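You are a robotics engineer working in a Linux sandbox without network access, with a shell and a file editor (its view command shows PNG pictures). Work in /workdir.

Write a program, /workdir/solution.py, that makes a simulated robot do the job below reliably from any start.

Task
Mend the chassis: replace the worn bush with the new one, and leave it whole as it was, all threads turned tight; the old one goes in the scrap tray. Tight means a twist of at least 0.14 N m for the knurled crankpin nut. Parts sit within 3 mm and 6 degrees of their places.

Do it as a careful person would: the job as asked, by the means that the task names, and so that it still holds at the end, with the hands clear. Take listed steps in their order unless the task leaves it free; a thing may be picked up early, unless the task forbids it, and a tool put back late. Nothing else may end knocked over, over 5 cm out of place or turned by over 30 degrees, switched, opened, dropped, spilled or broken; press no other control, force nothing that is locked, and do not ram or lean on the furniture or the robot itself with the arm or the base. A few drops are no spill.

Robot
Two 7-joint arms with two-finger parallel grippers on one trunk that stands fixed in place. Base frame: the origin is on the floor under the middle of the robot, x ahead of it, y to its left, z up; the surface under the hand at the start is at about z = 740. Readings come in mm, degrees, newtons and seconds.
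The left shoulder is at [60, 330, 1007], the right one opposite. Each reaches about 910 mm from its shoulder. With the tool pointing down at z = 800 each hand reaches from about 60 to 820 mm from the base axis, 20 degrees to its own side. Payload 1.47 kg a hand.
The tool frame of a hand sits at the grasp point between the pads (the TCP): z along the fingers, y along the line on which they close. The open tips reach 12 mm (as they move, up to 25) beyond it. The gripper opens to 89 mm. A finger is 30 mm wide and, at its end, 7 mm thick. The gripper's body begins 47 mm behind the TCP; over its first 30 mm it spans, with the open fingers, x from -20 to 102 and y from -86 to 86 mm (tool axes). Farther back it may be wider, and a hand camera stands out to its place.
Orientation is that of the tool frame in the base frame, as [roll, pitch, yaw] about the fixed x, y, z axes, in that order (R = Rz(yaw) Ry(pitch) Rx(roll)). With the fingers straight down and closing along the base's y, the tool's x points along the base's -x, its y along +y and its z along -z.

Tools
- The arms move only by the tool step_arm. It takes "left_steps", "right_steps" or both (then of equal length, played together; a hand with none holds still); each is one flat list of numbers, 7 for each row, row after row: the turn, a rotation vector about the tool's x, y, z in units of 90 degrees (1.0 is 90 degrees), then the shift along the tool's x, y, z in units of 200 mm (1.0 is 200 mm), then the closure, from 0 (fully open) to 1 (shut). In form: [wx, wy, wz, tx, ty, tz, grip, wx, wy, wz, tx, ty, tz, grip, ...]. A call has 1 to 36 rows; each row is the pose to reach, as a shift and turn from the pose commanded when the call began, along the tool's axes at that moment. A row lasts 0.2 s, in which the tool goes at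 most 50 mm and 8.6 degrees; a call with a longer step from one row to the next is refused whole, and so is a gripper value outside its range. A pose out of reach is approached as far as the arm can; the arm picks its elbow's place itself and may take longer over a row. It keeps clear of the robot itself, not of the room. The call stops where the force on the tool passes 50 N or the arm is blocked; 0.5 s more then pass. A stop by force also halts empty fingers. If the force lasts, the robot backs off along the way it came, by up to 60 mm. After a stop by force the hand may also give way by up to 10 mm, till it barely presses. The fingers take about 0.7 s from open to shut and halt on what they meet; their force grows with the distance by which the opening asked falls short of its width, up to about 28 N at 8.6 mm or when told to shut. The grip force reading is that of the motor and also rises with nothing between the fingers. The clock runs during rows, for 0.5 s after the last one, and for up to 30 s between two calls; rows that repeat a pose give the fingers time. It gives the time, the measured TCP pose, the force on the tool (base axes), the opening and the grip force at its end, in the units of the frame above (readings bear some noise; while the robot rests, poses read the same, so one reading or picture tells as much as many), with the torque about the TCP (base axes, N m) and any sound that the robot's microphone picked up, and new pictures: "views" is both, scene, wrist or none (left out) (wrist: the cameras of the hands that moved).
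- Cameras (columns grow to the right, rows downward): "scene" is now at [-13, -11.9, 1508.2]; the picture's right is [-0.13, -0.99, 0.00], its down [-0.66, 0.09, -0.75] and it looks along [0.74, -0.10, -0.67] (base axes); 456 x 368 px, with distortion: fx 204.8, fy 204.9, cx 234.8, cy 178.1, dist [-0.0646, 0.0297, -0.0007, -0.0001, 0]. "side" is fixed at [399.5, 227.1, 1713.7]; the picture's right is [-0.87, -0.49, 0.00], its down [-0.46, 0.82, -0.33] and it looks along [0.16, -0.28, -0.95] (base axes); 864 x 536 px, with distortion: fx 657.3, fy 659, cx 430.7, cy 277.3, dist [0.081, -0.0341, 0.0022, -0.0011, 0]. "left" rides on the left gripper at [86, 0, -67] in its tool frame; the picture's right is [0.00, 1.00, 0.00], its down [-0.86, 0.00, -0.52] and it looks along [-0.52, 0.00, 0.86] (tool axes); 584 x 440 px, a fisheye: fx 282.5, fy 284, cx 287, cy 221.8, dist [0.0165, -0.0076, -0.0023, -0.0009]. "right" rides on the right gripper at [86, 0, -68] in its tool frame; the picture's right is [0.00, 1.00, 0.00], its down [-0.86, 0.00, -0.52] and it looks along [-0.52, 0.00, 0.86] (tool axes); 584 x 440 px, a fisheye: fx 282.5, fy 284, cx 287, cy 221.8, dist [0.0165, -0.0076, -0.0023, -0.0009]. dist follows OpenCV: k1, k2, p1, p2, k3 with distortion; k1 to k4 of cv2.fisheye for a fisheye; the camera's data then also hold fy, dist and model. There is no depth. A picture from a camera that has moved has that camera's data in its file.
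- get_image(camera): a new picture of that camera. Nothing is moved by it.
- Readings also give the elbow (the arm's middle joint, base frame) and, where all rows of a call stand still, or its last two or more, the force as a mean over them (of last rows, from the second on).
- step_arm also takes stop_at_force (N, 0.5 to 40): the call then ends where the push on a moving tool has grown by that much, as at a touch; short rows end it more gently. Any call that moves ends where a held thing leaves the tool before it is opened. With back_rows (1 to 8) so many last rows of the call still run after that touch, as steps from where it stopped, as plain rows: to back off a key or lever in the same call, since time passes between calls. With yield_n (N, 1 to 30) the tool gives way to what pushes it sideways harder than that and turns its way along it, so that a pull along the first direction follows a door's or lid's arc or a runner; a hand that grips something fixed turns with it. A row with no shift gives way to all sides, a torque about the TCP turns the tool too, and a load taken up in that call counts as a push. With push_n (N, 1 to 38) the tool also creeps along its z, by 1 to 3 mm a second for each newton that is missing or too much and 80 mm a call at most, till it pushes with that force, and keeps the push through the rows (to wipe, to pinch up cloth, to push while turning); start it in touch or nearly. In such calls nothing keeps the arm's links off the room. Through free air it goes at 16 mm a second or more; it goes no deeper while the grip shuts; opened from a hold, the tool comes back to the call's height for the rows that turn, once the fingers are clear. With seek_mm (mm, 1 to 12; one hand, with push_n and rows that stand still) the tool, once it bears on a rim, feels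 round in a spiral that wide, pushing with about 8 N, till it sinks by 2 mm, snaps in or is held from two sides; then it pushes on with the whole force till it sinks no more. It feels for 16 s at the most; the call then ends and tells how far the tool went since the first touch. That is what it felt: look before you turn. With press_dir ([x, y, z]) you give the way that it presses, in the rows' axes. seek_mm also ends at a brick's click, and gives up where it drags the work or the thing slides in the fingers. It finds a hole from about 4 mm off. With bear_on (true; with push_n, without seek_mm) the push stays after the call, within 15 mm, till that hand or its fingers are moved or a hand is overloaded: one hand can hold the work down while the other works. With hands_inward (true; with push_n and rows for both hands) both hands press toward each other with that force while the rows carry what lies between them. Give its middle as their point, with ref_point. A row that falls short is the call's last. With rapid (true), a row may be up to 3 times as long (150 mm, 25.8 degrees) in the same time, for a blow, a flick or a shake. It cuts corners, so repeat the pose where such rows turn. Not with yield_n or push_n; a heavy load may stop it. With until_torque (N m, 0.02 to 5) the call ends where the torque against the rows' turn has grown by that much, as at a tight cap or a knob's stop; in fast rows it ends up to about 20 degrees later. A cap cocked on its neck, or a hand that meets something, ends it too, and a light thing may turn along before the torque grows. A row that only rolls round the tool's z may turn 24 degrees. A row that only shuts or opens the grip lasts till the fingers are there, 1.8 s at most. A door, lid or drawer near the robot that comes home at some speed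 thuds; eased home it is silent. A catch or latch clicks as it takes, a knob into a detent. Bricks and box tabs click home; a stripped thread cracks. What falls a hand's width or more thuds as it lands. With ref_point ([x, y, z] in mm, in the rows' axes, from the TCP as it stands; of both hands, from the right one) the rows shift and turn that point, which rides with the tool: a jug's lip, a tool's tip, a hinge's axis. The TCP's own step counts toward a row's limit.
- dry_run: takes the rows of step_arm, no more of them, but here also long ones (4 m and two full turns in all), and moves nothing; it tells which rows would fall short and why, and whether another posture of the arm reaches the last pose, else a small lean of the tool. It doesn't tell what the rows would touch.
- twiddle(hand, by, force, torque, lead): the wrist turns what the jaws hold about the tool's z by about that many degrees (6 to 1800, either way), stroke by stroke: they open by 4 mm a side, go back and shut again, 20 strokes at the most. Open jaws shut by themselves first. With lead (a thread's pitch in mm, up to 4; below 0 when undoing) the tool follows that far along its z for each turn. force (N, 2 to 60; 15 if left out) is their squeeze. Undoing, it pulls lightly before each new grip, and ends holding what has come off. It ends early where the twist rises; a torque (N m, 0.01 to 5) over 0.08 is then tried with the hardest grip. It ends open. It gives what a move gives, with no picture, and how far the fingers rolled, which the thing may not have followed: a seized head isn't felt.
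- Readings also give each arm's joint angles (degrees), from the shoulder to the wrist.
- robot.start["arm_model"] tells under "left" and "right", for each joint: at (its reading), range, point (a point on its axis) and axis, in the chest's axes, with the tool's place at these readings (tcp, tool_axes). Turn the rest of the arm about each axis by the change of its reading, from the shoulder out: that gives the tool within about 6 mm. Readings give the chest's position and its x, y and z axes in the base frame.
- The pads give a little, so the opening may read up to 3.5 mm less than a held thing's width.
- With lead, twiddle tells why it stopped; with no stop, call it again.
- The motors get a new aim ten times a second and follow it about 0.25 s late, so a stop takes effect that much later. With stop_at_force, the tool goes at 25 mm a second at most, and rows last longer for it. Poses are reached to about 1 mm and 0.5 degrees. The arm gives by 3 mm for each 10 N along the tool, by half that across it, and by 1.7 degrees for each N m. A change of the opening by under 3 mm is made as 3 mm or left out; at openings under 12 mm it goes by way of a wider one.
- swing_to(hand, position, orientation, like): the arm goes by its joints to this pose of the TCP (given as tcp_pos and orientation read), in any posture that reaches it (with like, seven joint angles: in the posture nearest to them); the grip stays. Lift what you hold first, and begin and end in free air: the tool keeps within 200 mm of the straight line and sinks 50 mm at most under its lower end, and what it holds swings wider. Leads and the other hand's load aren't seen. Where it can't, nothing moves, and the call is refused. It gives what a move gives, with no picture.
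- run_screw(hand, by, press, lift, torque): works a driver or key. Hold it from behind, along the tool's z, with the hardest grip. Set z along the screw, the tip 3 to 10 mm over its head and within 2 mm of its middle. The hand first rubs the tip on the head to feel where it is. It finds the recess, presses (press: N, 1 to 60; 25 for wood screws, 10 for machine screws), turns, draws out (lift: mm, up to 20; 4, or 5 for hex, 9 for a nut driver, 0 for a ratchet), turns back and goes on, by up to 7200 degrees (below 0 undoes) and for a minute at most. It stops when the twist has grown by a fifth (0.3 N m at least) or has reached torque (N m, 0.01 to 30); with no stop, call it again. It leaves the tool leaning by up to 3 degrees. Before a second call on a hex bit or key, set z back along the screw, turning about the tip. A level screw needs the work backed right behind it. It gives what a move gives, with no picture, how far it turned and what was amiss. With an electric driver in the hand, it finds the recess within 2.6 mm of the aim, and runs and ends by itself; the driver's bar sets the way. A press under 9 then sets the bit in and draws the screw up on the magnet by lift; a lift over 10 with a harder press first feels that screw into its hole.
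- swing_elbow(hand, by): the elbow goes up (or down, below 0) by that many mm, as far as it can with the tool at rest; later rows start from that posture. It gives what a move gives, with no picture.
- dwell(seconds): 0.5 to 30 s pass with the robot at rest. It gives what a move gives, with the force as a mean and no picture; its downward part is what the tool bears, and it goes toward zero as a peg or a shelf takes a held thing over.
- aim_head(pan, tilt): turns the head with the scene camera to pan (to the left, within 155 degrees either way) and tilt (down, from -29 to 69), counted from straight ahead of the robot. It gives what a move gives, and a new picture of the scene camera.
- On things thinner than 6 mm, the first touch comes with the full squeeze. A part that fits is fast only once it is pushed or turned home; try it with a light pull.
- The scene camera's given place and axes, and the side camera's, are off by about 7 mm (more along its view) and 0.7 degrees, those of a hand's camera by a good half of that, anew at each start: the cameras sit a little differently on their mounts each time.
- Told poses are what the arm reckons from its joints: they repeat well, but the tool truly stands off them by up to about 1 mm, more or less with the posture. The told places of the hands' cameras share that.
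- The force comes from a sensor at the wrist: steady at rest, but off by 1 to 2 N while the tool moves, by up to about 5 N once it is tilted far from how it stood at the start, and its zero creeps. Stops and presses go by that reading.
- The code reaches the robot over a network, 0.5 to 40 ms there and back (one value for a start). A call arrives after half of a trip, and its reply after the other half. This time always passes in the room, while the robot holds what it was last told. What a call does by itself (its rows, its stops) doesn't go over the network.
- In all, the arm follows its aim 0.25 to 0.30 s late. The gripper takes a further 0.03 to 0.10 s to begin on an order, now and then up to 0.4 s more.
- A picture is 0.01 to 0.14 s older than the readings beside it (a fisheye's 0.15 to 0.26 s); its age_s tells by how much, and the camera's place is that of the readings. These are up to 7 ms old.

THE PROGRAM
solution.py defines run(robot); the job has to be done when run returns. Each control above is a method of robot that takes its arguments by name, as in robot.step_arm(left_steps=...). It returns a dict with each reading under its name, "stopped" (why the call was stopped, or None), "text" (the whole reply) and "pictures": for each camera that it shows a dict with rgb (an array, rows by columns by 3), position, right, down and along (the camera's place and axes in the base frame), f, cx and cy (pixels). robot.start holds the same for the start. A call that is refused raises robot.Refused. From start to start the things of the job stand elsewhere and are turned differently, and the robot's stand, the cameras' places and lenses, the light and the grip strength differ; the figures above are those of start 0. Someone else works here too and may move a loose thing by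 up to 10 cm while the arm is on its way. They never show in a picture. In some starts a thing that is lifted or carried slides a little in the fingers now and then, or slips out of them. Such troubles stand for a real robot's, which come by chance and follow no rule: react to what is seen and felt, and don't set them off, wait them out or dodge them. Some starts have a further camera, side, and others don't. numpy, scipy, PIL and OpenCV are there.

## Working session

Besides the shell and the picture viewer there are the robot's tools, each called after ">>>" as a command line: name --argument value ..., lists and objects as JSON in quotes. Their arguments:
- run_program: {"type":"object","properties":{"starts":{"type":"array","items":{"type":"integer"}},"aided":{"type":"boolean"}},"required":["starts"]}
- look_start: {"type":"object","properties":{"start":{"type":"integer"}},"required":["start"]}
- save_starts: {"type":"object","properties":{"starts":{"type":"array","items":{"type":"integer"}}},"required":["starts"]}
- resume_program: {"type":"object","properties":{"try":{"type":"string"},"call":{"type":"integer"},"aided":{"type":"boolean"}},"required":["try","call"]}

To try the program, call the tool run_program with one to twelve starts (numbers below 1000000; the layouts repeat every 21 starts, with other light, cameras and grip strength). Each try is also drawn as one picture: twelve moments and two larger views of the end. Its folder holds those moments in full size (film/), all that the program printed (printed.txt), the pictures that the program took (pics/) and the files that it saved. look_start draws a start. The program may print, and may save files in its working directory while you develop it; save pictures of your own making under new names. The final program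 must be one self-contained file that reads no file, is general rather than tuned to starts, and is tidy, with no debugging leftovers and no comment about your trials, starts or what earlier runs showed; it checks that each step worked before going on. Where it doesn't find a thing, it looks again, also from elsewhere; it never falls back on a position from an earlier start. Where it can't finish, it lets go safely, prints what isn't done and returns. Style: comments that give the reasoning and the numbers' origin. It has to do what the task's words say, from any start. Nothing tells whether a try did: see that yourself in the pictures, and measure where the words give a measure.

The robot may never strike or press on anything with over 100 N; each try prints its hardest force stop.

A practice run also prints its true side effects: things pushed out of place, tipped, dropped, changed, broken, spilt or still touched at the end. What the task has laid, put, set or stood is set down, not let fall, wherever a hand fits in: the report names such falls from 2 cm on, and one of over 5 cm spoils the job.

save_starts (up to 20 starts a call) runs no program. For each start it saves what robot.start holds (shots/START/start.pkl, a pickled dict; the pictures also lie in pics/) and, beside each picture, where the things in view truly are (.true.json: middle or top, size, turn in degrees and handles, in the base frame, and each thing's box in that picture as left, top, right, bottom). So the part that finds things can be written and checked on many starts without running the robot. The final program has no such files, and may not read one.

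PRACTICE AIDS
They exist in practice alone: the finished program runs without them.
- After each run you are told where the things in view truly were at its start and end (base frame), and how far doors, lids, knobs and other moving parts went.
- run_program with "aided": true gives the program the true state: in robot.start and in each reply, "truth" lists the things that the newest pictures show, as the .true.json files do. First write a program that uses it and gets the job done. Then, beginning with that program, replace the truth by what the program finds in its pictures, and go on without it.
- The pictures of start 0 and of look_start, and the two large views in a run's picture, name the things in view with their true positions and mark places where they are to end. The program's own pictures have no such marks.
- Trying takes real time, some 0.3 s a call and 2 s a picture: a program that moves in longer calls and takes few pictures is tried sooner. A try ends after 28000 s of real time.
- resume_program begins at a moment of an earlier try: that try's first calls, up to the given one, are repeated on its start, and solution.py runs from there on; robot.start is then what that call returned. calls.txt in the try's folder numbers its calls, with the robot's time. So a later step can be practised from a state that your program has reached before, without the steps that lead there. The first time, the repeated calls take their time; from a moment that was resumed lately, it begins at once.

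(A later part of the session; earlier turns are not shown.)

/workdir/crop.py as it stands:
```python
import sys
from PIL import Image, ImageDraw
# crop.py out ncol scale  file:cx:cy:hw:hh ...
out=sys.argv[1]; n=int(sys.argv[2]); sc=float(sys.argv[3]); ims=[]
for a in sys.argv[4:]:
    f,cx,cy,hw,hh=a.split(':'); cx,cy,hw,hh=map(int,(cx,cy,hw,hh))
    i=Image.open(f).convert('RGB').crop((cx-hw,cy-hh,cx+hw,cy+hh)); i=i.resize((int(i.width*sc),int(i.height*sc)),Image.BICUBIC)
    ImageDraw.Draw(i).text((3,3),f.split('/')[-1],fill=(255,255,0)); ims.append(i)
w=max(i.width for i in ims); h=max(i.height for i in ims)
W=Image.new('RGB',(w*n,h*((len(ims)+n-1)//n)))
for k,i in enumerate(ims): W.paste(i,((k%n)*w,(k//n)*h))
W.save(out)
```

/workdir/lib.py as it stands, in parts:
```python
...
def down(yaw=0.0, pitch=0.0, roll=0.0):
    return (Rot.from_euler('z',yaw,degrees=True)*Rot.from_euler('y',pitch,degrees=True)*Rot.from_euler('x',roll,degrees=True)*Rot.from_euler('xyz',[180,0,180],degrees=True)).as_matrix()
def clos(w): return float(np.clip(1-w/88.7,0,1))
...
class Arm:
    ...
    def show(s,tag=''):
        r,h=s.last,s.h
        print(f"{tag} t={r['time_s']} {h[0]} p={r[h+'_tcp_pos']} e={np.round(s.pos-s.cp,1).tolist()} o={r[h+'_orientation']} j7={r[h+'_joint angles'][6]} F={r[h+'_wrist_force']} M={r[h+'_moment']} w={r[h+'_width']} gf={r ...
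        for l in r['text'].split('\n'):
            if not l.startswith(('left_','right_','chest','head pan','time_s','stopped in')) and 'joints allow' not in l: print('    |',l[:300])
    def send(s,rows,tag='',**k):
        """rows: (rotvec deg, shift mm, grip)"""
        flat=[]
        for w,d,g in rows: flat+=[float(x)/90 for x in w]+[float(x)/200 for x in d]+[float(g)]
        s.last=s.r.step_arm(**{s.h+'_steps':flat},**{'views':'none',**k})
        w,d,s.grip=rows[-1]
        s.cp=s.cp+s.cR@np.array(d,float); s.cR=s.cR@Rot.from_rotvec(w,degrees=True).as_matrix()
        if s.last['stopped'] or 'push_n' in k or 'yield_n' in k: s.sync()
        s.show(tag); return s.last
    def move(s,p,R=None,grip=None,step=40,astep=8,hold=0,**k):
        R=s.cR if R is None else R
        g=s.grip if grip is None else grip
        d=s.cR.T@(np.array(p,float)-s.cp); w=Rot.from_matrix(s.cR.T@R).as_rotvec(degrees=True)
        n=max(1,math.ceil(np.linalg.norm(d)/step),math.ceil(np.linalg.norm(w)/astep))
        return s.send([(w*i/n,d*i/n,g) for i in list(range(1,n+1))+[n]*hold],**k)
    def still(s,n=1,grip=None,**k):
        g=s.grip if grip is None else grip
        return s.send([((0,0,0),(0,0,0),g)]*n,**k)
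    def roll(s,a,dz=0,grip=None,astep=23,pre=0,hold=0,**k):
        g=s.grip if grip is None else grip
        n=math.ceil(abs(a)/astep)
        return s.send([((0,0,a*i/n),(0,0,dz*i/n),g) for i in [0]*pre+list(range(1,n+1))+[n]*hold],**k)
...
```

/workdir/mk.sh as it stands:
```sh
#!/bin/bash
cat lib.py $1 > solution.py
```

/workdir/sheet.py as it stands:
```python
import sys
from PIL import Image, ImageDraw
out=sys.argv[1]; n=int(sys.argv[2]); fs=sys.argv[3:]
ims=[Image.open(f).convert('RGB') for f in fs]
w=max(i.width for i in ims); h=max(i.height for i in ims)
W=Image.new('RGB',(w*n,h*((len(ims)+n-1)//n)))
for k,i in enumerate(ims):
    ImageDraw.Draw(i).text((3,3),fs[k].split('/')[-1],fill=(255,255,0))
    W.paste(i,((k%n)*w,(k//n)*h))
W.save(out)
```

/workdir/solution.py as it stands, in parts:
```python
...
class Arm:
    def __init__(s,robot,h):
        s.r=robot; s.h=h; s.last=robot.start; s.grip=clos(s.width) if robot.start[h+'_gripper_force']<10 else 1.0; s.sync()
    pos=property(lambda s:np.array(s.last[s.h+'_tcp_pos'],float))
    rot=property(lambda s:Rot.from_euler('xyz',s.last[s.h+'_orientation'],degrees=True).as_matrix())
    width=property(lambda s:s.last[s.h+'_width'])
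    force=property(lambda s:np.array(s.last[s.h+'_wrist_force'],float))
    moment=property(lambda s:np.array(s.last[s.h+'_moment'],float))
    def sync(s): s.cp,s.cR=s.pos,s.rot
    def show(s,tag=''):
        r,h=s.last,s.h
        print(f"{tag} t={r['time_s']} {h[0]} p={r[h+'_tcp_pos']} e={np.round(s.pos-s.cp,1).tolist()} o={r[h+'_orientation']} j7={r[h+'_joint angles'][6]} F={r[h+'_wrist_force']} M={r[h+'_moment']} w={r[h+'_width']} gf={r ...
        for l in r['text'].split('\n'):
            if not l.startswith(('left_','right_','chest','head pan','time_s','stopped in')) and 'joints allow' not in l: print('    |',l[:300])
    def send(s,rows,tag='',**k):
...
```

```bash
cd /workdir; cut -c1-200 runs/006*/printed.txt
```

```text
 t=2.6 l p=[658.4, 79.8, 888.6] e=[-0.6, -0.2, -0.4] o=[180.0, -0.1, 179.9] j7=-161.8 F=[-0.1, 0.0, 0.1] M=[0.01, -0.01, 0.0] w=38.1 gf=0.1 
 t=4.6 l p=[658.8, 79.5, 842.3] e=[-0.2, -0.5, -0.2] o=[180.0, -0.1, 179.9] j7=-163.0 F=[0.3, 0.0, 0.0] M=[0.0, 0.06, 0.01] w=38.1 gf=0.1 
 t=6.2 l p=[658.8, 79.7, 842.3] e=[-0.2, -0.3, -0.2] o=[180.0, -0.1, 179.9] j7=-162.9 F=[0.1, 0.4, 0.1] M=[0.0, 0.06, 0.01] w=26.0 gf=27.7 
break t=7.1 l p=[658.8, 79.7, 842.3] e=[-0.2, -0.3, -0.2] o=[180.0, -0.1, -176.4] j7=-159.5 F=[0.0, 0.3, 0.5] M=[-0.02, 0.0, -0.2] w=26.0 gf=27.7 
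break t=8.1 l p=[658.8, 79.7, 842.3] e=[-0.2, -0.3, -0.2] o=[180.0, -0.1, -172.3] j7=-155.7 F=[0.2, 0.1, 0.4] M=[0.05, 0.0, -0.19] w=25.7 gf=28.2 
break t=9.1 l p=[658.7, 79.7, 842.3] e=[-0.3, -0.3, -0.2] o=[180.0, -0.1, -168.4] j7=-152.0 F=[-0.1, 0.3, 0.1] M=[-0.01, 0.02, -0.19] w=25.7 gf=28.1 
break t=10.1 l p=[658.7, 79.7, 842.3] e=[-0.3, -0.3, -0.2] o=[180.0, -0.2, -164.2] j7=-148.1 F=[-0.2, -0.2, 0.3] M=[0.04, 0.01, -0.22] w=26.0 gf=27.8 
break t=11.0 l p=[658.7, 79.7, 842.3] e=[-0.3, -0.3, -0.2] o=[180.0, -0.2, -160.3] j7=-144.4 F=[0.1, -0.3, 0.1] M=[0.04, 0.03, -0.23] w=26.0 gf=28.0 
undo t=14.2 l p=[658.8, 80.0, 843.3] e=[-0.2, 0.0, -0.2] o=[179.9, 0.2, 120.0] j7=117.9 F=[0.1, -0.1, 0.1] M=[0.04, 0.05, 0.0] w=26.0 gf=28.2 
     T [([659.0, 80.0, 823.0], -162.0, 0), ([659.0, -120.0, 822.0], -90.0, 0)]
 t=15.2 l p=[658.8, 80.0, 843.3] e=[-0.2, 0.0, -0.2] o=[179.9, 0.2, 120.0] j7=117.9 F=[0.1, -0.1, 0.2] M=[0.01, 0.02, -0.01] w=35.6 gf=0.1 
back t=18.7 l p=[659.4, 80.3, 843.2] e=[0.4, 0.3, -0.3] o=[-179.9, 0.0, 179.7] j7=-163.5 F=[0.3, 0.1, 0.4] M=[0.01, 0.03, 0.0] w=35.6 gf=0.1 
 t=19.6 l p=[659.1, 79.9, 843.4] e=[0.1, -0.1, -0.1] o=[180.0, 0.1, 180.0] j7=-163.2 F=[0.6, 0.0, 0.6] M=[0.06, -0.01, 0.01] w=26.0 gf=27.7 
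undo t=23.0 l p=[658.9, 79.4, 844.3] e=[-0.1, -0.6, -0.2] o=[-180.0, 0.1, 119.9] j7=118.0 F=[0.4, 0.6, 0.0] M=[-0.03, 0.0, 0.02] w=26.0 gf=28.3 
     T [([659.0, 80.0, 824.0], 137.0, 0), ([659.0, -120.0, 822.0], -90.0, 0)]
 t=24.4 l p=[658.9, 79.4, 844.3] e=[-0.1, -0.6, -0.2] o=[-180.0, 0.1, 119.9] j7=118.0 F=[0.1, -0.2, -0.4] M=[0.04, 0.02, 0.0] w=36.0 gf=0.1 
back t=27.8 l p=[658.7, 79.2, 844.3] e=[-0.3, -0.8, -0.2] o=[179.9, 0.2, 179.8] j7=-163.3 F=[-0.1, -0.2, -0.2] M=[0.03, 0.0, 0.0] w=36.0 gf=0.0 
 t=28.8 l p=[658.7, 79.8, 844.4] e=[-0.3, -0.2, -0.1] o=[179.8, 0.2, 179.7] j7=-163.3 F=[0.1, 0.2, 0.3] M=[0.08, 0.06, -0.02] w=25.7 gf=28.0 
undo t=32.1 l p=[658.6, 79.7, 845.5] e=[-0.4, -0.3, -0.1] o=[-180.0, 0.2, 119.9] j7=118.1 F=[0.2, 0.4, -0.3] M=[-0.01, 0.02, -0.02] w=25.7 gf=28.4 
     T [([659.0, 80.0, 825.0], 77.0, 0), ([659.0, -120.0, 822.0], -90.0, 0)]
 t=33.1 l p=[658.6, 79.7, 845.5] e=[-0.4, -0.3, -0.1] o=[-180.0, 0.2, 119.9] j7=118.1 F=[0.0, -0.2, -0.1] M=[0.03, 0.01, 0.0] w=35.6 gf=0.0 
back t=36.5 l p=[658.5, 79.3, 844.8] e=[-0.5, -0.7, -0.8] o=[180.0, 0.0, 179.8] j7=-163.4 F=[-0.2, -0.3, 0.3] M=[0.06, -0.05, -0.01] w=35.6 gf=0.0 
 t=37.7 l p=[658.7, 79.6, 845.2] e=[-0.3, -0.4, -0.4] o=[179.9, 0.0, 179.9] j7=-163.3 F=[0.0, 0.8, 0.0] M=[0.07, 0.01, 0.01] w=26.0 gf=27.2 
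undo t=41.0 l p=[658.7, 79.7, 846.1] e=[-0.3, -0.3, -0.5] o=[179.9, 0.1, 120.0] j7=118.0 F=[-0.8, 0.3, -0.3] M=[-0.01, -0.03, -0.04] w=26.0 gf=28.3 
     T [([659.0, 80.0, 826.0], 17.0, 0), ([659.0, -120.0, 822.0], -90.0, 0)]
 t=42.0 l p=[658.7, 79.7, 846.2] e=[-0.3, -0.3, -0.4] o=[179.9, 0.1, 120.0] j7=118.0 F=[0.1, -0.1, -0.2] M=[0.02, 0.02, -0.01] w=35.6 gf=0.1 
back t=45.4 l p=[658.4, 79.6, 845.8] e=[-0.6, -0.4, -0.8] o=[179.9, -0.1, 179.8] j7=-163.4 F=[-0.1, -0.4, 0.1] M=[0.07, -0.01, 0.01] w=35.6 gf=0.1 
 t=46.4 l p=[658.7, 79.7, 846.3] e=[-0.3, -0.3, -0.3] o=[179.9, 0.0, 179.9] j7=-163.3 F=[-0.2, 0.0, 0.2] M=[0.01, -0.01, 0.0] w=26.0 gf=27.5 
undo t=49.8 l p=[658.7, 79.7, 847.3] e=[-0.3, -0.3, -0.3] o=[179.9, 0.1, 120.2] j7=118.5 F=[-0.2, 0.0, -0.5] M=[0.04, -0.02, -0.03] w=26.0 gf=27.7 
     T [([659.0, 80.0, 828.0], -43.0, 0), ([659.0, -120.0, 822.0], -90.0, 0)]
 t=50.8 l p=[658.7, 79.7, 847.3] e=[-0.3, -0.3, -0.3] o=[179.9, 0.1, 120.2] j7=118.5 F=[0.0, -0.2, -0.2] M=[0.05, 0.01, -0.01] w=36.0 gf=0.1 
back t=54.3 l p=[659.0, 79.5, 847.8] e=[0.0, -0.5, 0.2] o=[180.0, 0.1, 179.8] j7=-163.4 F=[-0.1, 0.0, -0.1] M=[0.0, -0.02, 0.01] w=36.0 gf=0.0 
 t=55.2 l p=[659.1, 79.7, 847.0] e=[0.1, -0.3, -0.6] o=[179.9, 0.1, 179.8] j7=-163.5 F=[-0.1, 0.3, 0.6] M=[0.04, -0.06, -0.03] w=25.7 gf=27.7 
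undo t=58.6 l p=[658.9, 79.2, 848.1] e=[-0.1, -0.8, -0.6] o=[180.0, 0.1, 119.9] j7=118.0 F=[-0.1, 0.1, -0.3] M=[0.03, -0.05, -0.01] w=25.7 gf=28.0 
     T [([659.0, 80.0, 829.0], -102.0, 0), ([659.0, -120.0, 822.0], -90.0, 0)]
 t=59.6 l p=[659.0, 79.2, 848.1] e=[0.0, -0.8, -0.6] o=[180.0, 0.1, 119.9] j7=117.9 F=[-0.3, -0.4, -0.1] M=[0.06, -0.03, -0.01] w=35.6 gf=0.1 
back t=63.0 l p=[659.5, 79.5, 848.9] e=[0.5, -0.5, 0.2] o=[-180.0, 0.0, 179.9] j7=-163.0 F=[0.0, -0.2, 0.1] M=[0.03, 0.0, 0.0] w=35.6 gf=0.0 
 t=64.4 l p=[658.9, 79.6, 848.3] e=[-0.1, -0.4, -0.4] o=[-180.0, -0.1, 180.0] j7=-162.9 F=[0.0, -0.2, 0.1] M=[0.0, -0.02, 0.02] w=26.0 gf=27.9 
undo t=65.5 l p=[658.9, 79.8, 848.5] e=[-0.1, -0.2, -0.4] o=[179.9, -0.1, -120.1] j7=-107.5 F=[-0.4, -0.3, 0.0] M=[0.03, -0.03, 0.01] w=26.0 gf=27.7 
undo t=66.7 l p=[658.8, 79.8, 848.7] e=[-0.2, -0.2, -0.4] o=[179.9, -0.2, -59.9] j7=-51.8 F=[-0.2, -0.5, -0.2] M=[0.08, -0.02, 0.0] w=26.0 gf=27.6 
undo t=67.9 l p=[658.6, 79.6, 848.8] e=[-0.4, -0.4, -0.5] o=[179.9, -0.1, 0.1] j7=4.3 F=[-0.3, -0.4, -0.1] M=[0.07, 0.0, -0.03] w=26.0 gf=28.0 
undo t=69.0 l p=[658.6, 79.5, 849.0] e=[-0.4, -0.5, -0.5] o=[179.9, -0.1, 60.1] j7=61.0 F=[-0.3, 0.2, -0.4] M=[0.03, 0.0, -0.02] w=26.0 gf=27.8 
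undo t=70.2 l p=[658.8, 79.5, 849.2] e=[-0.2, -0.5, -0.5] o=[-180.0, 0.0, 120.2] j7=118.3 F=[0.1, -0.1, -0.3] M=[-0.02, -0.02, -0.02] w=26.0 gf=28.4 
     T [([659.0, 80.0, 830.0], -162.0, 0), ([659.0, -120.0, 822.0], -90.0, 0)]
 t=71.2 l p=[658.8, 79.6, 849.2] e=[-0.2, -0.4, -0.5] o=[-180.0, 0.0, 120.2] j7=118.3 F=[-0.2, -0.1, 0.0] M=[0.01, -0.03, -0.01] w=35.6 gf=0.1 
back t=74.6 l p=[658.6, 78.8, 850.1] e=[-0.4, -1.2, 0.4] o=[-180.0, 0.0, 179.9] j7=-163.5 F=[-0.9, -0.4, 0.0] M=[0.06, -0.11, -0.01] w=35.6 gf=0.0 
 t=75.6 l p=[659.6, 79.6, 849.4] e=[0.6, -0.4, -0.3] o=[-180.0, 0.1, 179.8] j7=-163.7 F=[2.8, -0.9, -0.5] M=[-0.02, -0.06, -0.02] w=26.0 gf=27.5 
undo t=76.7 l p=[659.2, 80.5, 849.7] e=[0.2, 0.5, -0.2] o=[179.8, 0.2, -120.2] j7=-108.0 F=[-0.2, 1.8, 0.3] M=[0.04, -0.04, -0.01] w=26.0 gf=28.2 
undo t=77.9 l p=[658.3, 80.3, 849.8] e=[-0.7, 0.3, -0.3] o=[179.8, 0.1, -60.0] j7=-52.1 F=[-0.4, 2.1, 0.1] M=[0.02, -0.02, -0.01] w=26.0 gf=27.8 
undo t=79.1 l p=[658.3, 79.3, 849.7] e=[-0.7, -0.7, -0.6] o=[-179.9, 0.0, 0.3] j7=4.5 F=[-3.0, 2.2, 0.6] M=[0.02, 0.01, -0.01] w=26.0 gf=28.1 
undo t=80.2 l p=[658.6, 79.3, 850.0] e=[-0.4, -0.7, -0.6] o=[180.0, 0.2, 60.1] j7=60.6 F=[-0.3, -0.2, 0.1] M=[0.03, -0.05, 0.0] w=26.0 gf=27.5 
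undo t=81.4 l p=[658.9, 79.4, 850.6] e=[-0.1, -0.6, -0.2] o=[-179.7, 0.0, 120.3] j7=118.3 F=[0.1, -0.7, -0.5] M=[0.01, -0.05, 0.0] w=26.0 gf=27.9 
     T [([659.0, 81.0, 831.0], 138.0, 0), ([659.0, -120.0, 822.0], -90.0, 0)]
pull t=82.6 l p=[658.9, 79.3, 851.0] e=[-0.1, -0.7, -0.8] o=[-179.7, 0.0, 120.2] j7=118.2 F=[-0.3, -0.3, -0.4] M=[0.05, -0.05, 0.01] w=26.0 gf=27.9 
pull t=83.8 l p=[658.9, 79.4, 851.9] e=[-0.1, -0.6, -0.9] o=[-179.7, 0.0, 120.1] j7=118.3 F=[-0.3, -0.1, -0.4] M=[0.02, -0.03, 0.0] w=26.0 gf=28.1 
pull t=85.0 l p=[659.0, 79.4, 853.4] e=[0.0, -0.6, -0.4] o=[-179.7, 0.0, 120.1] j7=118.3 F=[-0.2, 0.0, -0.5] M=[0.02, -0.03, -0.01] w=26.0 gf=27.8 
pull t=86.2 l p=[659.0, 79.4, 854.4] e=[0.0, -0.6, -0.4] o=[-179.7, 0.0, 120.1] j7=118.3 F=[-0.6, 0.1, -0.5] M=[-0.01, -0.07, 0.0] w=26.0 gf=27.5 
pull t=87.3 l p=[659.1, 79.5, 855.2] e=[0.1, -0.5, -0.6] o=[-179.7, 0.0, 120.1] j7=118.4 F=[-0.4, 0.0, -0.7] M=[0.01, -0.06, 0.01] w=26.0 gf=28.2 
pull t=88.5 l p=[658.9, 79.1, 856.2] e=[-0.1, -0.9, -0.6] o=[-179.7, 0.0, 120.1] j7=118.4 F=[-0.4, -0.1, -0.3] M=[0.02, -0.05, -0.01] w=26.0 gf=28.3 
pull t=89.7 l p=[659.0, 79.3, 856.9] e=[0.0, -0.7, -0.9] o=[-179.7, 0.0, 120.1] j7=118.4 F=[-0.6, 0.0, -0.3] M=[0.01, -0.09, 0.0] w=26.0 gf=27.6 
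pull t=90.8 l p=[659.1, 79.1, 857.7] e=[0.1, -0.9, -1.1] o=[-179.7, 0.0, 120.1] j7=118.5 F=[-0.4, 0.1, -0.3] M=[-0.01, -0.06, 0.0] w=26.0 gf=27.8 
     T [([659.0, 80.0, 838.0], 138.0, 0), ([659.0, -120.0, 822.0], -90.0, 0)]
```

```bash
cd /workdir; python3 - <<'E'
s=open('lib.py').read()
s=s.replace("s.show(tag); return s.last","if tag: s.show(tag)\n        return s.last")
s+='''
def undo(a):
    a.still(1,grip=1)
    for i in range(8):
        if i:
            a.still(1,grip=clos(36)); a.roll(300); a.still(1,grip=1)
        a.roll(-300,-1.25*300/360,tag='undo' if i in (0,7) else '')
def park(a,xy,zt,w,R=None):
    a.move([xy[0],xy[1],a.cp[2]],R)
    a.move([xy[0],xy[1],zt+6])
    a.move([xy[0],xy[1],zt-4],step=1,stop_at_force=3,tag='down')
    a.still(1,grip=clos(w))
    a.move(a.cp+[0,0,30],hold=1,views='wrist')
'''
open('lib.py','w').write(s)
E
cat > e6.py <<'E'
def run(robot):
    a=Arm(robot,'left'); b=Arm(robot,'right')
    P=np.array([659,80,829.]); Q=np.array([659,-120,829.])
    a.move(P+[0,0,45]); a.roll(300,hold=1,views='wrist')
    park(a,(480,250),771,40,down())
    a.move([480,250,860],hold=1,views='wrist')
    a.move(P+[0,0,50],hold=1,views='wrist')
    a.move([500,280,920])
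    b.move(Q+[0,0,60],down(),grip=clos(38),hold=2)
    b.move(Q+[0,0,13.5],down(),step=10,hold=2)
    undo(b)
    b.move(Q+[0,0,45],step=3,tag='lift'); b.roll(300)
    park(b,(420,-130),771,40,down())
    b.move([500,-100,900])
    b.move([659,-20,900],hold=1,views='wrist')
    b.move([659,-20,880],down(90),grip=clos(40),hold=1,views='wrist')
    b.move([659,-20,831],step=10,hold=1,views='wrist',tag='at rod')
    b.still(3,grip=1,tag='grip rod',views='wrist')
    for i in range(4): b.move(b.cp+[0,0,3],step=1,hold=2,tag='lift rod')
    b.move(b.cp+[0,0,20],step=3,hold=2,tag='lift rod',views='wrist')
    park(b,(500,20),766,40)
    b.move(b.cp+[0,0,60],hold=1,views='wrist')
    b.move(Q+[0,0,50],down(),hold=1,views='wrist')
    b.move(Q+[-90,0,-10],down(0,-35),grip=0,views='wrist',hold=1)
    b.move([450,-300,950],down())
    a.move(P+[0,0,50],hold=1,views='wrist')
    a.move(P+[-90,0,-10],down(0,-35),grip=0,views='wrist',hold=1)
    a.move(P+[0,0,50],down(),grip=clos(34))
    a.move([659,80,831.5],step=10,hold=1,views='wrist',tag='at bush')
    a.still(3,grip=1,tag='grip bush',views='wrist')
    for i in range(4): a.move(a.cp+[0,0,3],step=1,hold=2,tag='lift bush')
    a.move(a.cp+[0,0,25],step=3,hold=2,tag='lift bush',views='wrist')
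    park(a,(570,50),770.5,36)
    a.move(a.cp+[0,0,60],hold=1,views='wrist')
    a.move(P+[0,0,50],hold=1,views='wrist')
    a.move(P+[0,0,15],hold=1,views='wrist',grip=0)
    a.move(P+[-90,0,-10],down(0,-35),grip=0,views='wrist',hold=1)
    a.move(P+[0,0,60],down())
E
./mk.sh e6.py
```

```text
(no output)
```

>>> resume_program --try "006_start0" --call 61 --aided true

```text
start 0: the program ran to its end; ended at 259 s after 88 calls; force stops 0; side effects: none; picture: runs/007_start0/film.png
truly, at the start (base frame, mm): new bush middle [732.0, 236.0, 747.0], turned -63.0 degrees; crankpin bush middle [659.0, -120.0, 808.0], turned -90.0 degrees; short coupling rod middle [659.0, -20.0, 810.0], turned -90.0 degrees; knurled crankpin nut middle [659.0, 80.0, 822.0], turned -90.0 degrees; knurled crankpin nut middle [659.0, -120.0, 822.0], turned -90.0 degrees; worn bush middle [659.0, 80.0, 808.0], turned -90.0 degrees; tray top [521.0, -252.0, 744.0], turned -109.0 degrees; scrap tray middle [521.0, -252.0, 754.0], turned -109.0 degrees
truly, at the end (base frame, mm): new bush middle [732.0, 236.0, 747.0], turned -63.0 degrees; crankpin bush middle [659.0, -120.0, 810.0], turned -74.0 degrees; short coupling rod middle [618.0, -31.0, 791.0], turned -65.0 degrees; knurled crankpin nut middle [479.0, 251.0, 746.0], turned -169.0 degrees; knurled crankpin nut middle [659.0, -120.0, 829.0], turned -40.0 degrees; worn bush middle [580.0, 44.0, 783.0], turned -91.0 degrees; tray top [521.0, -252.0, 744.0], turned -109.0 degrees; scrap tray middle [521.0, -252.0, 754.0], turned -109.0 degrees; chassis leaflet middle [886.0, -72.0, 873.0], turned -95.0 degrees; fire bar middle [445.0, -637.0, 764.0], turned 0.0 degrees; fire bar middle [445.0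, -670.0, 764.0], turned 0.0 degrees; fire bar middle [445.0, -703.0, 764.0], turned 0.0 degrees
9.8, 0.0, -90.1] j7=144.8 F=[0.4, -0.3, 0.2] M=[0.03, 0.08, -0.01] w=40.0 gf=0.0 
grip rod t=200.6 r p=[658.8, -19.9, 830.6] e=[-0.2, 0.1, -0.4] o=[179.7, 0.0, -90.1] j7=144.7 F=[0.9, -0.1, 0.5] M=[0.02, 0.13, 0.01] w=16.1 gf=28.1 
lift rod t=202.2 r p=[658.8, -20.0, 832.8] e=[-0.2, 0.0, -1.2] o=[179.8, 0.0, -90.1] j7=144.8 F=[0.3, -0.2, -3.0] M=[0.03, 0.05, 0.0] w=16.1 gf=27.8 
lift rod t=203.8 r p=[658.9, -19.9, 837.0] e=[-0.1, 0.1, 0.0] o=[179.8, 0.0, -90.1] j7=144.7 F=[0.4, -0.3, -3.1] M=[0.05, 0.07, -0.01] w=16.1 gf=27.7 
lift rod t=205.3 r p=[658.9, -20.1, 838.6] e=[-0.1, -0.1, -1.4] o=[179.8, 0.3, -90.1] j7=144.7 F=[0.2, -0.4, -5.0] M=[0.19, 0.07, -0.01] w=16.1 gf=27.9 
lift rod t=206.9 r p=[659.5, -20.1, 841.3] e=[0.5, -0.1, -1.7] o=[179.8, 0.7, -90.3] j7=144.7 F=[-0.5, -1.3, -7.6] M=[0.43, 0.08, -0.08] w=16.1 gf=27.8 
lift rod t=209.3 r p=[659.7, -22.6, 860.7] e=[0.7, -2.6, -2.3] o=[179.7, 0.3, -90.3] j7=144.1 F=[0.4, -4.4, -11.8] M=[0.32, 0.07, 0.0] w=16.1 gf=27.7 
down t=214.4 r p=[499.8, 20.7, 764.3] e=[0.0, 0.0, 0.0] o=[179.8, 0.0, -90.1] j7=170.4 F=[0.5, -0.4, 0.6] M=[0.04, 0.09, 0.0] w=0.0 gf=22.4 stopped in row 10 (right hand): the force on the tool changed by as mu
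at bush t=233.6 l p=[658.6, 80.3, 831.0] e=[-0.4, 0.3, -0.5] o=[-179.9, 0.1, 179.8] j7=-159.1 F=[-0.6, 0.4, 0.0] M=[-0.04, -0.09, -0.01] w=33.5 gf=0.1 
grip bush t=235.0 l p=[658.6, 80.2, 831.1] e=[-0.4, 0.2, -0.4] o=[-179.9, 0.1, 179.8] j7=-159.1 F=[-0.6, 0.3, 0.2] M=[-0.05, -0.09, -0.01] w=20.1 gf=27.8 
lift bush t=236.8 l p=[658.5, 80.2, 834.1] e=[-0.5, 0.2, -0.4] o=[-179.9, 0.1, 179.8] j7=-159.1 F=[-0.7, 0.2, -0.8] M=[-0.01, -0.1, -0.01] w=20.1 gf=27.7 
lift bush t=238.6 l p=[658.6, 80.1, 836.4] e=[-0.4, 0.1, -1.1] o=[-179.9, 0.1, 179.8] j7=-159.1 F=[-0.3, -0.1, -0.6] M=[-0.03, -0.06, -0.02] w=20.1 gf=28.0 
lift bush t=240.3 l p=[658.6, 80.1, 840.0] e=[-0.4, 0.1, -0.5] o=[-179.9, 0.1, 179.8] j7=-159.1 F=[-0.7, 0.5, -0.7] M=[-0.06, -0.11, 0.0] w=20.1 gf=27.8 
lift bush t=242.1 l p=[658.4, 80.2, 842.4] e=[-0.6, 0.2, -1.1] o=[-179.9, 0.1, 179.8] j7=-159.0 F=[-0.5, 0.2, -1.1] M=[-0.01, -0.08, 0.0] w=20.1 gf=28.0 
lift bush t=244.9 l p=[658.7, 80.5, 867.9] e=[-0.3, 0.5, -0.6] o=[-179.9, 0.1, 179.8] j7=-159.8 F=[-0.8, 0.5, -0.8] M=[-0.05, -0.11, 0.0] w=20.1 gf=27.7 
down t=248.6 l p=[579.0, 50.8, 805.5] e=[0.0, 0.0, 0.0] o=[-178.1, 2.3, 179.8] j7=-154.5 F=[-2.5, 3.0, 4.3] M=[-0.06, -0.09, -0.02] w=20.1 gf=27.7 stopped in row 3 (left hand): the force on the tool changed by as much
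```

```bash
cd /workdir; ls runs/007*/pics/*.png | xargs -n1 basename | tr '\n' ' '; cut -c1-200 runs/007*/printed.txt | head -12
```

```text
078_left.png 085_left.png 086_left.png 087_left.png 137_right.png 139_right.png 140_right.png 141_right.png 142_right.png 148_right.png 154_right.png 155_right.png 156_right.png 157_right.png 160_left.png 161_left.png 163_left.png 164_left.png 170_left.png 175_left.png 177_left.png 178_left.png 179_left.png 180_left.png down t=101.0 l p=[480.0, 251.1, 767.4] e=[0.0, 1.1, 0.4] o=[179.8, 0.1, -179.8] j7=-176.2 F=[-0.3, 0.0, -0.4] M=[0.01, -0.05, 0.0] w=25.7 gf=27.6 
undo t=116.8 r p=[657.2, -121.6, 842.4] e=[-1.8, -1.6, -1.1] o=[-179.6, -0.3, -131.7] j7=-175.3 F=[-5.8, -1.6, 0.2] M=[-0.13, 0.04, -0.03] w=25.7 gf=28.4 
    | right hand out of reach, approached as far as the arm can: row 3 (row 3: joint 7 at its end (1 is at the shoulder); short by 0.0 mm and 16.0 degrees)
undo t=179.2 r p=[658.8, -120.0, 849.2] e=[-0.2, 0.0, -1.6] o=[-180.0, -0.1, -131.8] j7=-175.4 F=[0.6, 0.5, 0.7] M=[0.04, 0.03, -0.02] w=26.0 gf=28.2 
lift t=181.2 r p=[657.8, -121.2, 853.5] e=[-1.2, -1.2, -20.5] o=[179.7, -0.4, -132.2] j7=-175.2 F=[3.5, 4.5, -18.5] M=[0.08, 0.03, 0.02] w=26.0 gf=28.2 
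    | right hand out of reach, approached as far as the arm can: row 7 (row 7: joint 7 at its end (1 is at the shoulder); short by 4.0 mm and 0.0 degrees)
down t=190.5 r p=[419.8, -130.2, 766.9] e=[-0.2, -0.2, -0.1] o=[179.9, 0.1, -72.5] j7=153.4 F=[0.5, -0.3, 0.4] M=[0.03, 0.06, 0.0] w=0.0 gf=23.0 
at rod t=199.0 r p=[658.8, -20.0, 830.5] e=[-0.2, 0.0, -0.5] o=[179.8, 0.0, -90.1] j7=144.8 F=[0.4, -0.3, 0.2] M=[0.03, 0.08, -0.01] w=40.0 gf=0.0 
grip rod t=200.6 r p=[658.8, -19.9, 830.6] e=[-0.2, 0.1, -0.4] o=[179.7, 0.0, -90.1] j7=144.7 F=[0.9, -0.1, 0.5] M=[0.02, 0.13, 0.01] w=16.1 gf=28.1 
lift rod t=202.2 r p=[658.8, -20.0, 832.8] e=[-0.2, 0.0, -1.2] o=[179.8, 0.0, -90.1] j7=144.8 F=[0.3, -0.2, -3.0] M=[0.03, 0.05, 0.0] w=16.1 gf=27.8 
lift rod t=203.8 r p=[658.9, -19.9, 837.0] e=[-0.1, 0.1, 0.0] o=[179.8, 0.0, -90.1] j7=144.7 F=[0.4, -0.3, -3.1] M=[0.05, 0.07, -0.01] w=16.1 gf=27.7 
lift rod t=205.3 r p=[658.9, -20.1, 838.6] e=[-0.1, -0.1, -1.4] o=[179.8, 0.3, -90.1] j7=144.7 F=[0.2, -0.4, -5.0] M=[0.19, 0.07, -0.01] w=16.1 gf=27.9 
```

```bash
cd /workdir; P=runs/007_start0/pics; python3 crop.py /tmp/a.png 4 3 $P/078_left.png:287:290:70:60 $P/085_left.png:287:260:70:60 $P/087_left.png:287:240:70:60 $P/160_left.png:287:230:70:60 $P/161_left.png:287:310:70:60 $P/163_left.png:287:280:70:60 $P/164_left.png:287:280:70:60 $P/170_left.png:287:280:70:60 $P/177_left.png:287:230:70:60 $P/178_left.png:287:260:70:60 $P/179_left.png:287:310:70:60  $P/156_right.png:287:230:70:60; python3 sheet.py /tmp/b.png 3 $P/139_right.png $P/140_right.png $P/142_right.png
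```

```text
(no output)
```

View /tmp/a.png

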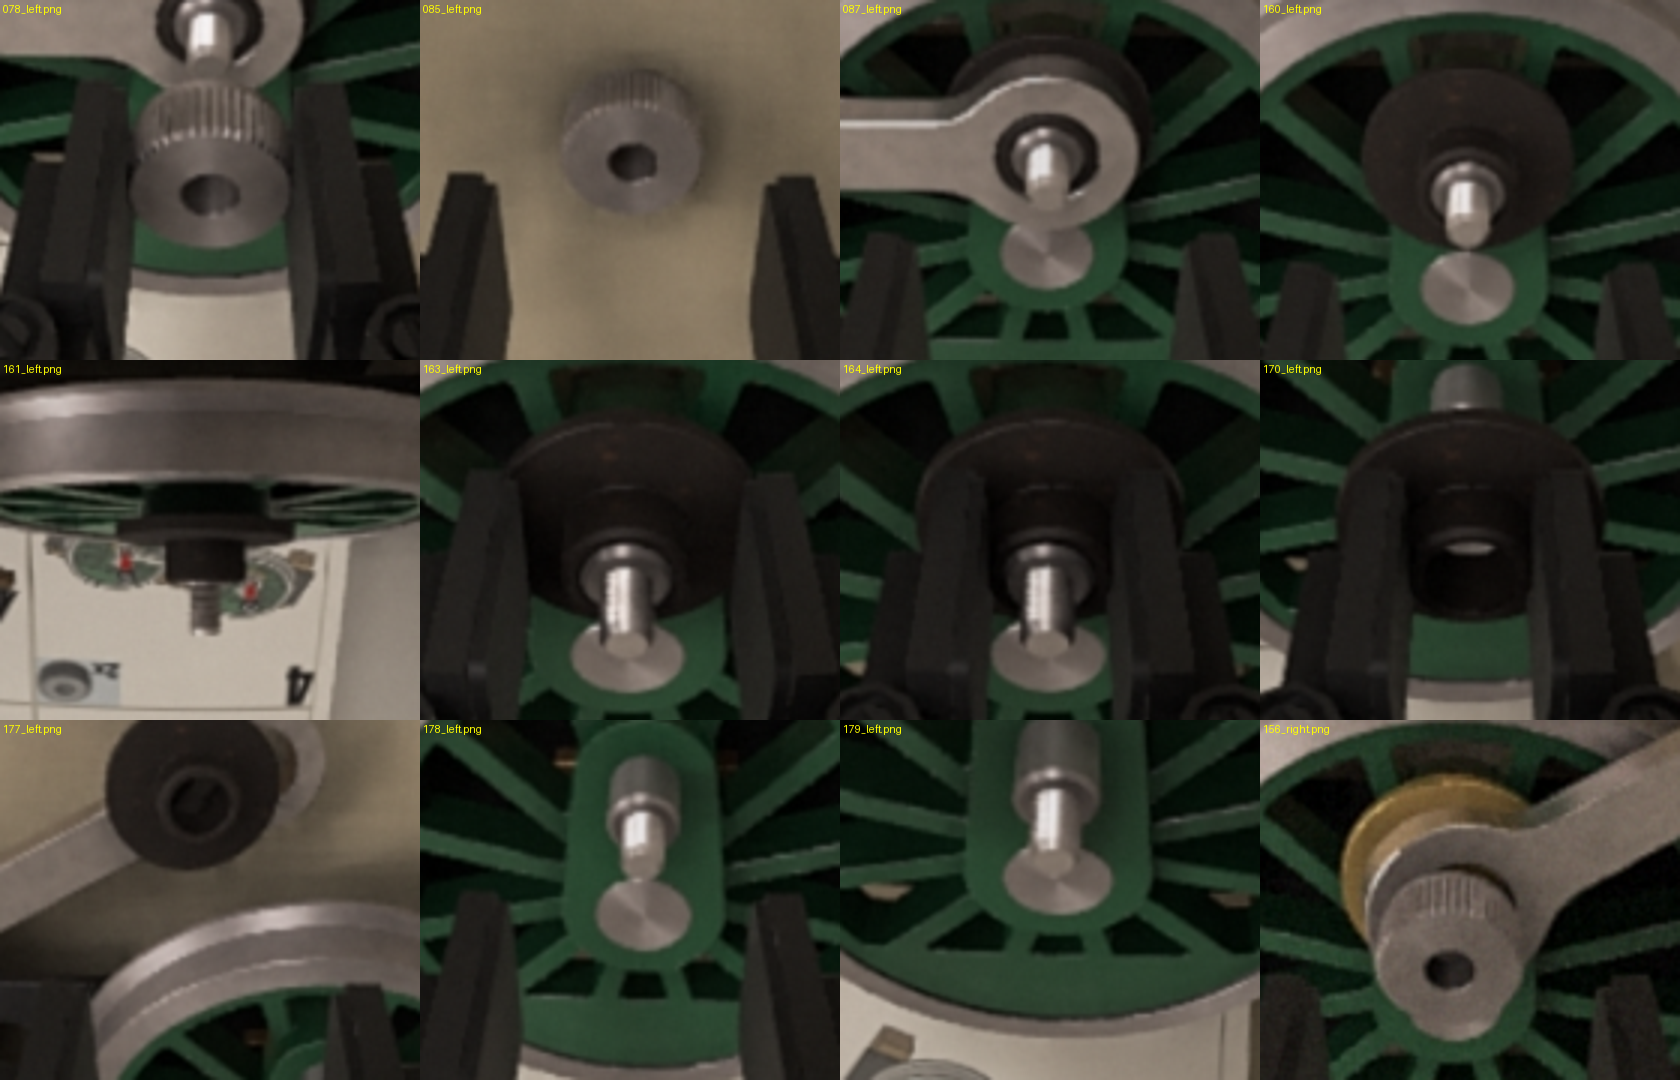

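View /tmp/b.png

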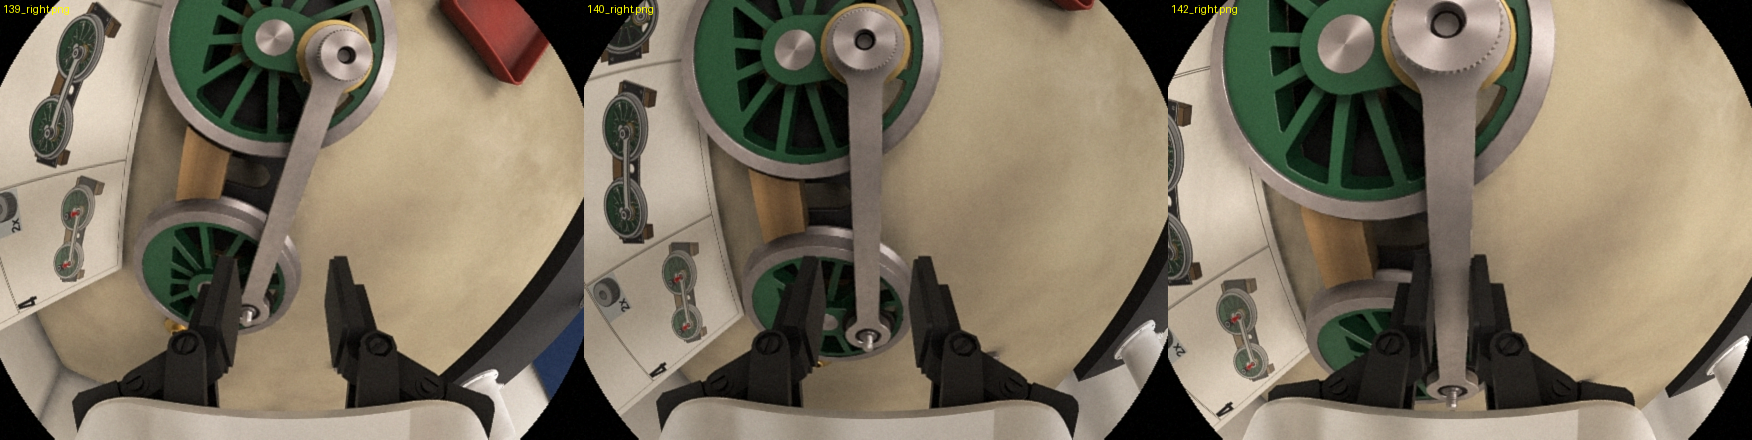

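```bash
cd /workdir; cat > lib.py <<'E'
import numpy as np, cv2, math
from scipy.spatial.transform import Rotation as Rot
NUT='knurled crankpin nut'
def down(yaw=0.0):
    return Rot.from_euler('xyz',[180,0,180+yaw],degrees=True).as_matrix()
def clos(w): return float(np.clip(1-w/88.7,0,1))
def truth(r,name):
    return [t for t in r.get('truth',[]) if t['name']==name]
def wrap(a): return (a+180)%360-180
class Arm:
    def __init__(s,robot,h):
        s.r=robot; s.h=h; s.last=robot.start; s.grip=clos(s.width) if robot.start[h+'_gripper_force']<10 else 1.0
        s.side=1 if h=='left' else -1
        s.cp,s.cR=s.pos,s.rot
        guess=s.side*(s.last[h+'_joint angles'][6]+150)
        s.yaw=guess+wrap(s.last[h+'_orientation'][2]-180-guess)
    pos=property(lambda s:np.array(s.last[s.h+'_tcp_pos'],float))
    rot=property(lambda s:Rot.from_euler('xyz',s.last[s.h+'_orientation'],degrees=True).as_matrix())
    width=property(lambda s:s.last[s.h+'_width'])
    j7=property(lambda s:s.last[s.h+'_joint angles'][6])
    force=property(lambda s:np.array(s.last[s.h+'_wrist_force'],float))
    moment=property(lambda s:np.array(s.last[s.h+'_moment'],float))
    def easy(s,p): return math.degrees(math.atan2(p[1]-330*s.side,p[0]-60))+35*s.side
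    def show(s,tag=''):
        r,h=s.last,s.h
        print(f"{tag} t={r['time_s']} {h[0]} p={r[h+'_tcp_pos']} e={np.round(s.pos-s.cp,1).tolist()} yaw={s.yaw:.0f} j7={s.j7:.0f} F={r[h+'_wrist_force']} Mz={r[h+'_moment'][2]} w={r[h+'_width']} {(r['stopped'] or '')[:60]}".replace(', ',','))
        for l in r['text'].split('\n'):
            if not l.startswith(('left_','right_','chest','head pan','time_s','stopped in')) and 'joints allow' not in l: print('    |',l[:300])
    def send(s,poses,tag='',**k):
        """poses: (position, yaw, grip)"""
        flat=[]
        R0=down(s.yaw); fix=Rot.from_matrix(s.cR.T@R0)
        for p,y,g in poses:
            w=(fix*Rot.from_euler('z',s.yaw-y,degrees=True)).as_rotvec(degrees=True)
            flat+=[float(x)/90 for x in w]+[float(x)/200 for x in s.cR.T@(p-s.cp)]+[float(g)]
        s.last=s.r.step_arm(**{s.h+'_steps':flat},**{'views':'none',**k})
        p0,y0=s.cp,s.yaw
        s.cp,s.yaw,s.grip=poses[-1]; s.cp=np.array(s.cp,float)
        if s.last['stopped'] or 'push_n' in k or 'yield_n' in k:
            d=s.cp-p0
            if 'seek_mm' in k or 'yield_n' in k: s.cp=s.pos
            elif 'push_n' in k: s.cp[2]=s.pos[2]
            elif np.linalg.norm(d)>1: s.cp=p0+d*np.dot(s.pos-p0,d)/np.dot(d,d)
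            if abs(s.yaw-y0)>0.5:
                m=s.last[s.h+'_orientation'][2]-180; mid=(s.yaw+y0)/2; s.yaw=mid+wrap(m-mid)
        s.cR=down(s.yaw)
        if tag or 'out of reach' in s.last['text']: s.show(tag)
        return s.last
    def move(s,p=None,yaw=None,grip=None,step=40,astep=8,hold=0,**k):
        p=s.cp if p is None else np.array(p,float); yaw=s.yaw if yaw is None else yaw
        g=s.grip if grip is None else grip
        n=max(1,math.ceil(np.linalg.norm(p-s.cp)/step),math.ceil(abs(yaw-s.yaw)/astep))
        return s.send([(s.cp+(p-s.cp)*i/n,s.yaw+(yaw-s.yaw)*i/n,g) for i in list(range(1,n+1))+[n]*hold],**k)
    def roll(s,yaw,dz=0,**k): return s.move(s.cp+[0,0,dz],yaw,astep=23,**k)
    def still(s,n=1,grip=None,**k): return s.move(grip=grip,hold=n-1,**k)
    def up(s,dz,**k): return s.move(s.cp+[0,0,dz],**k)
    def pic(s): return s.r.get_image(camera=s.h)
    def tr(s,name):
        print('     T',[(t['centre'],t['yaw'],t['tilt']) for t in truth(s.pic(),name)])
    def span(s):
        mid=s.yaw-s.side*s.j7*1.05
        return mid-160,mid+160
def undo(a):
    lo,hi=a.span()
    for i in range(7):
        a.still(1,grip=clos(36)); a.roll(lo); a.still(1,grip=1)
        a.roll(hi,1.25*(hi-lo)/360,tag='undo' if i in (0,6) else '')
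def park(a,xy,zt,w,yaw=None):
    yaw=a.easy(xy) if yaw is None else yaw
    a.roll(yaw)
    a.move([xy[0],xy[1],a.cp[2]])
    a.move([xy[0],xy[1],zt+6])
    a.move([xy[0],xy[1],zt-6],step=1,stop_at_force=3,tag='down')
    a.still(1,grip=clos(w))
    a.up(30,hold=1,views='wrist')
E
cat > e7.py <<'E'
def run(robot):
    a=Arm(robot,'left'); b=Arm(robot,'right')
    P=np.array([659,80,829.]); Q=np.array([659,-120,829.])
    for c,X,spot,rest in ((a,P,(480,250),[450,300,950]),(b,Q,(400,-130),[450,-250,950])):
        c.move(X+[0,0,110],c.easy(X),grip=clos(60),hold=1,views='wrist')
        c.move(X+[0,0,50],hold=1)
        y0=c.yaw
        for k in range(4): c.roll(y0+90*k*c.side,hold=2,views='wrist')
        c.move(X+[0,0,14],grip=clos(38),step=10,hold=2)
        undo(c)
        c.up(20,step=2,stop_at_force=8,tag='lift'); c.up(15,hold=1,views='wrist')
        if c.pos[2]<870: return
        park(c,spot,770,50)
        c.up(60,hold=1,views='wrist')
        c.move(rest)
    b.move([659,-20,900],-90,grip=clos(40),hold=1,views='wrist')
    b.move([659,-20,831],step=10,hold=1,views='wrist',tag='at rod')
    b.still(3,grip=1,tag='grip rod',views='wrist')
    for i in range(3): b.up(4,step=1,hold=2,tag='lift rod')
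    b.up(20,step=3,hold=2,tag='lift rod',views='wrist')
    park(b,(500,20),766,40,-90)
    b.up(60,hold=1,views='wrist')
    b.move([500,20,900])
    b.move(Q+[0,0,50],0,hold=1,views='wrist')
    b.move([450,-300,950])
    a.move(P+[0,0,50],a.easy(P),grip=clos(34),hold=1,views='wrist')
    a.move([659,80,831.5],step=10,hold=1)
    a.still(3,grip=1,tag='grip bush',views='wrist')
    a.up(37,step=3,hold=2,tag='lift bush',views='wrist')
    park(a,(420,100),770.5,50)
    a.up(60,hold=1,views='wrist')
    a.up(40)
    a.move([732,236,880],a.easy([732,236]),hold=1,views='wrist')
    a.move([732,236,805],hold=1,views='wrist')
    a.move([732,236,770.5],grip=clos(34),step=10,hold=1,views='wrist')
    a.still(3,grip=1,tag='grip new',views='wrist')
    a.up(100,step=20,hold=1,views='wrist')
    a.move([659,80,870],a.easy(P),hold=1,views='wrist',tag='over pin')
E
./mk.sh e7.py
```

```text
(no output)
```

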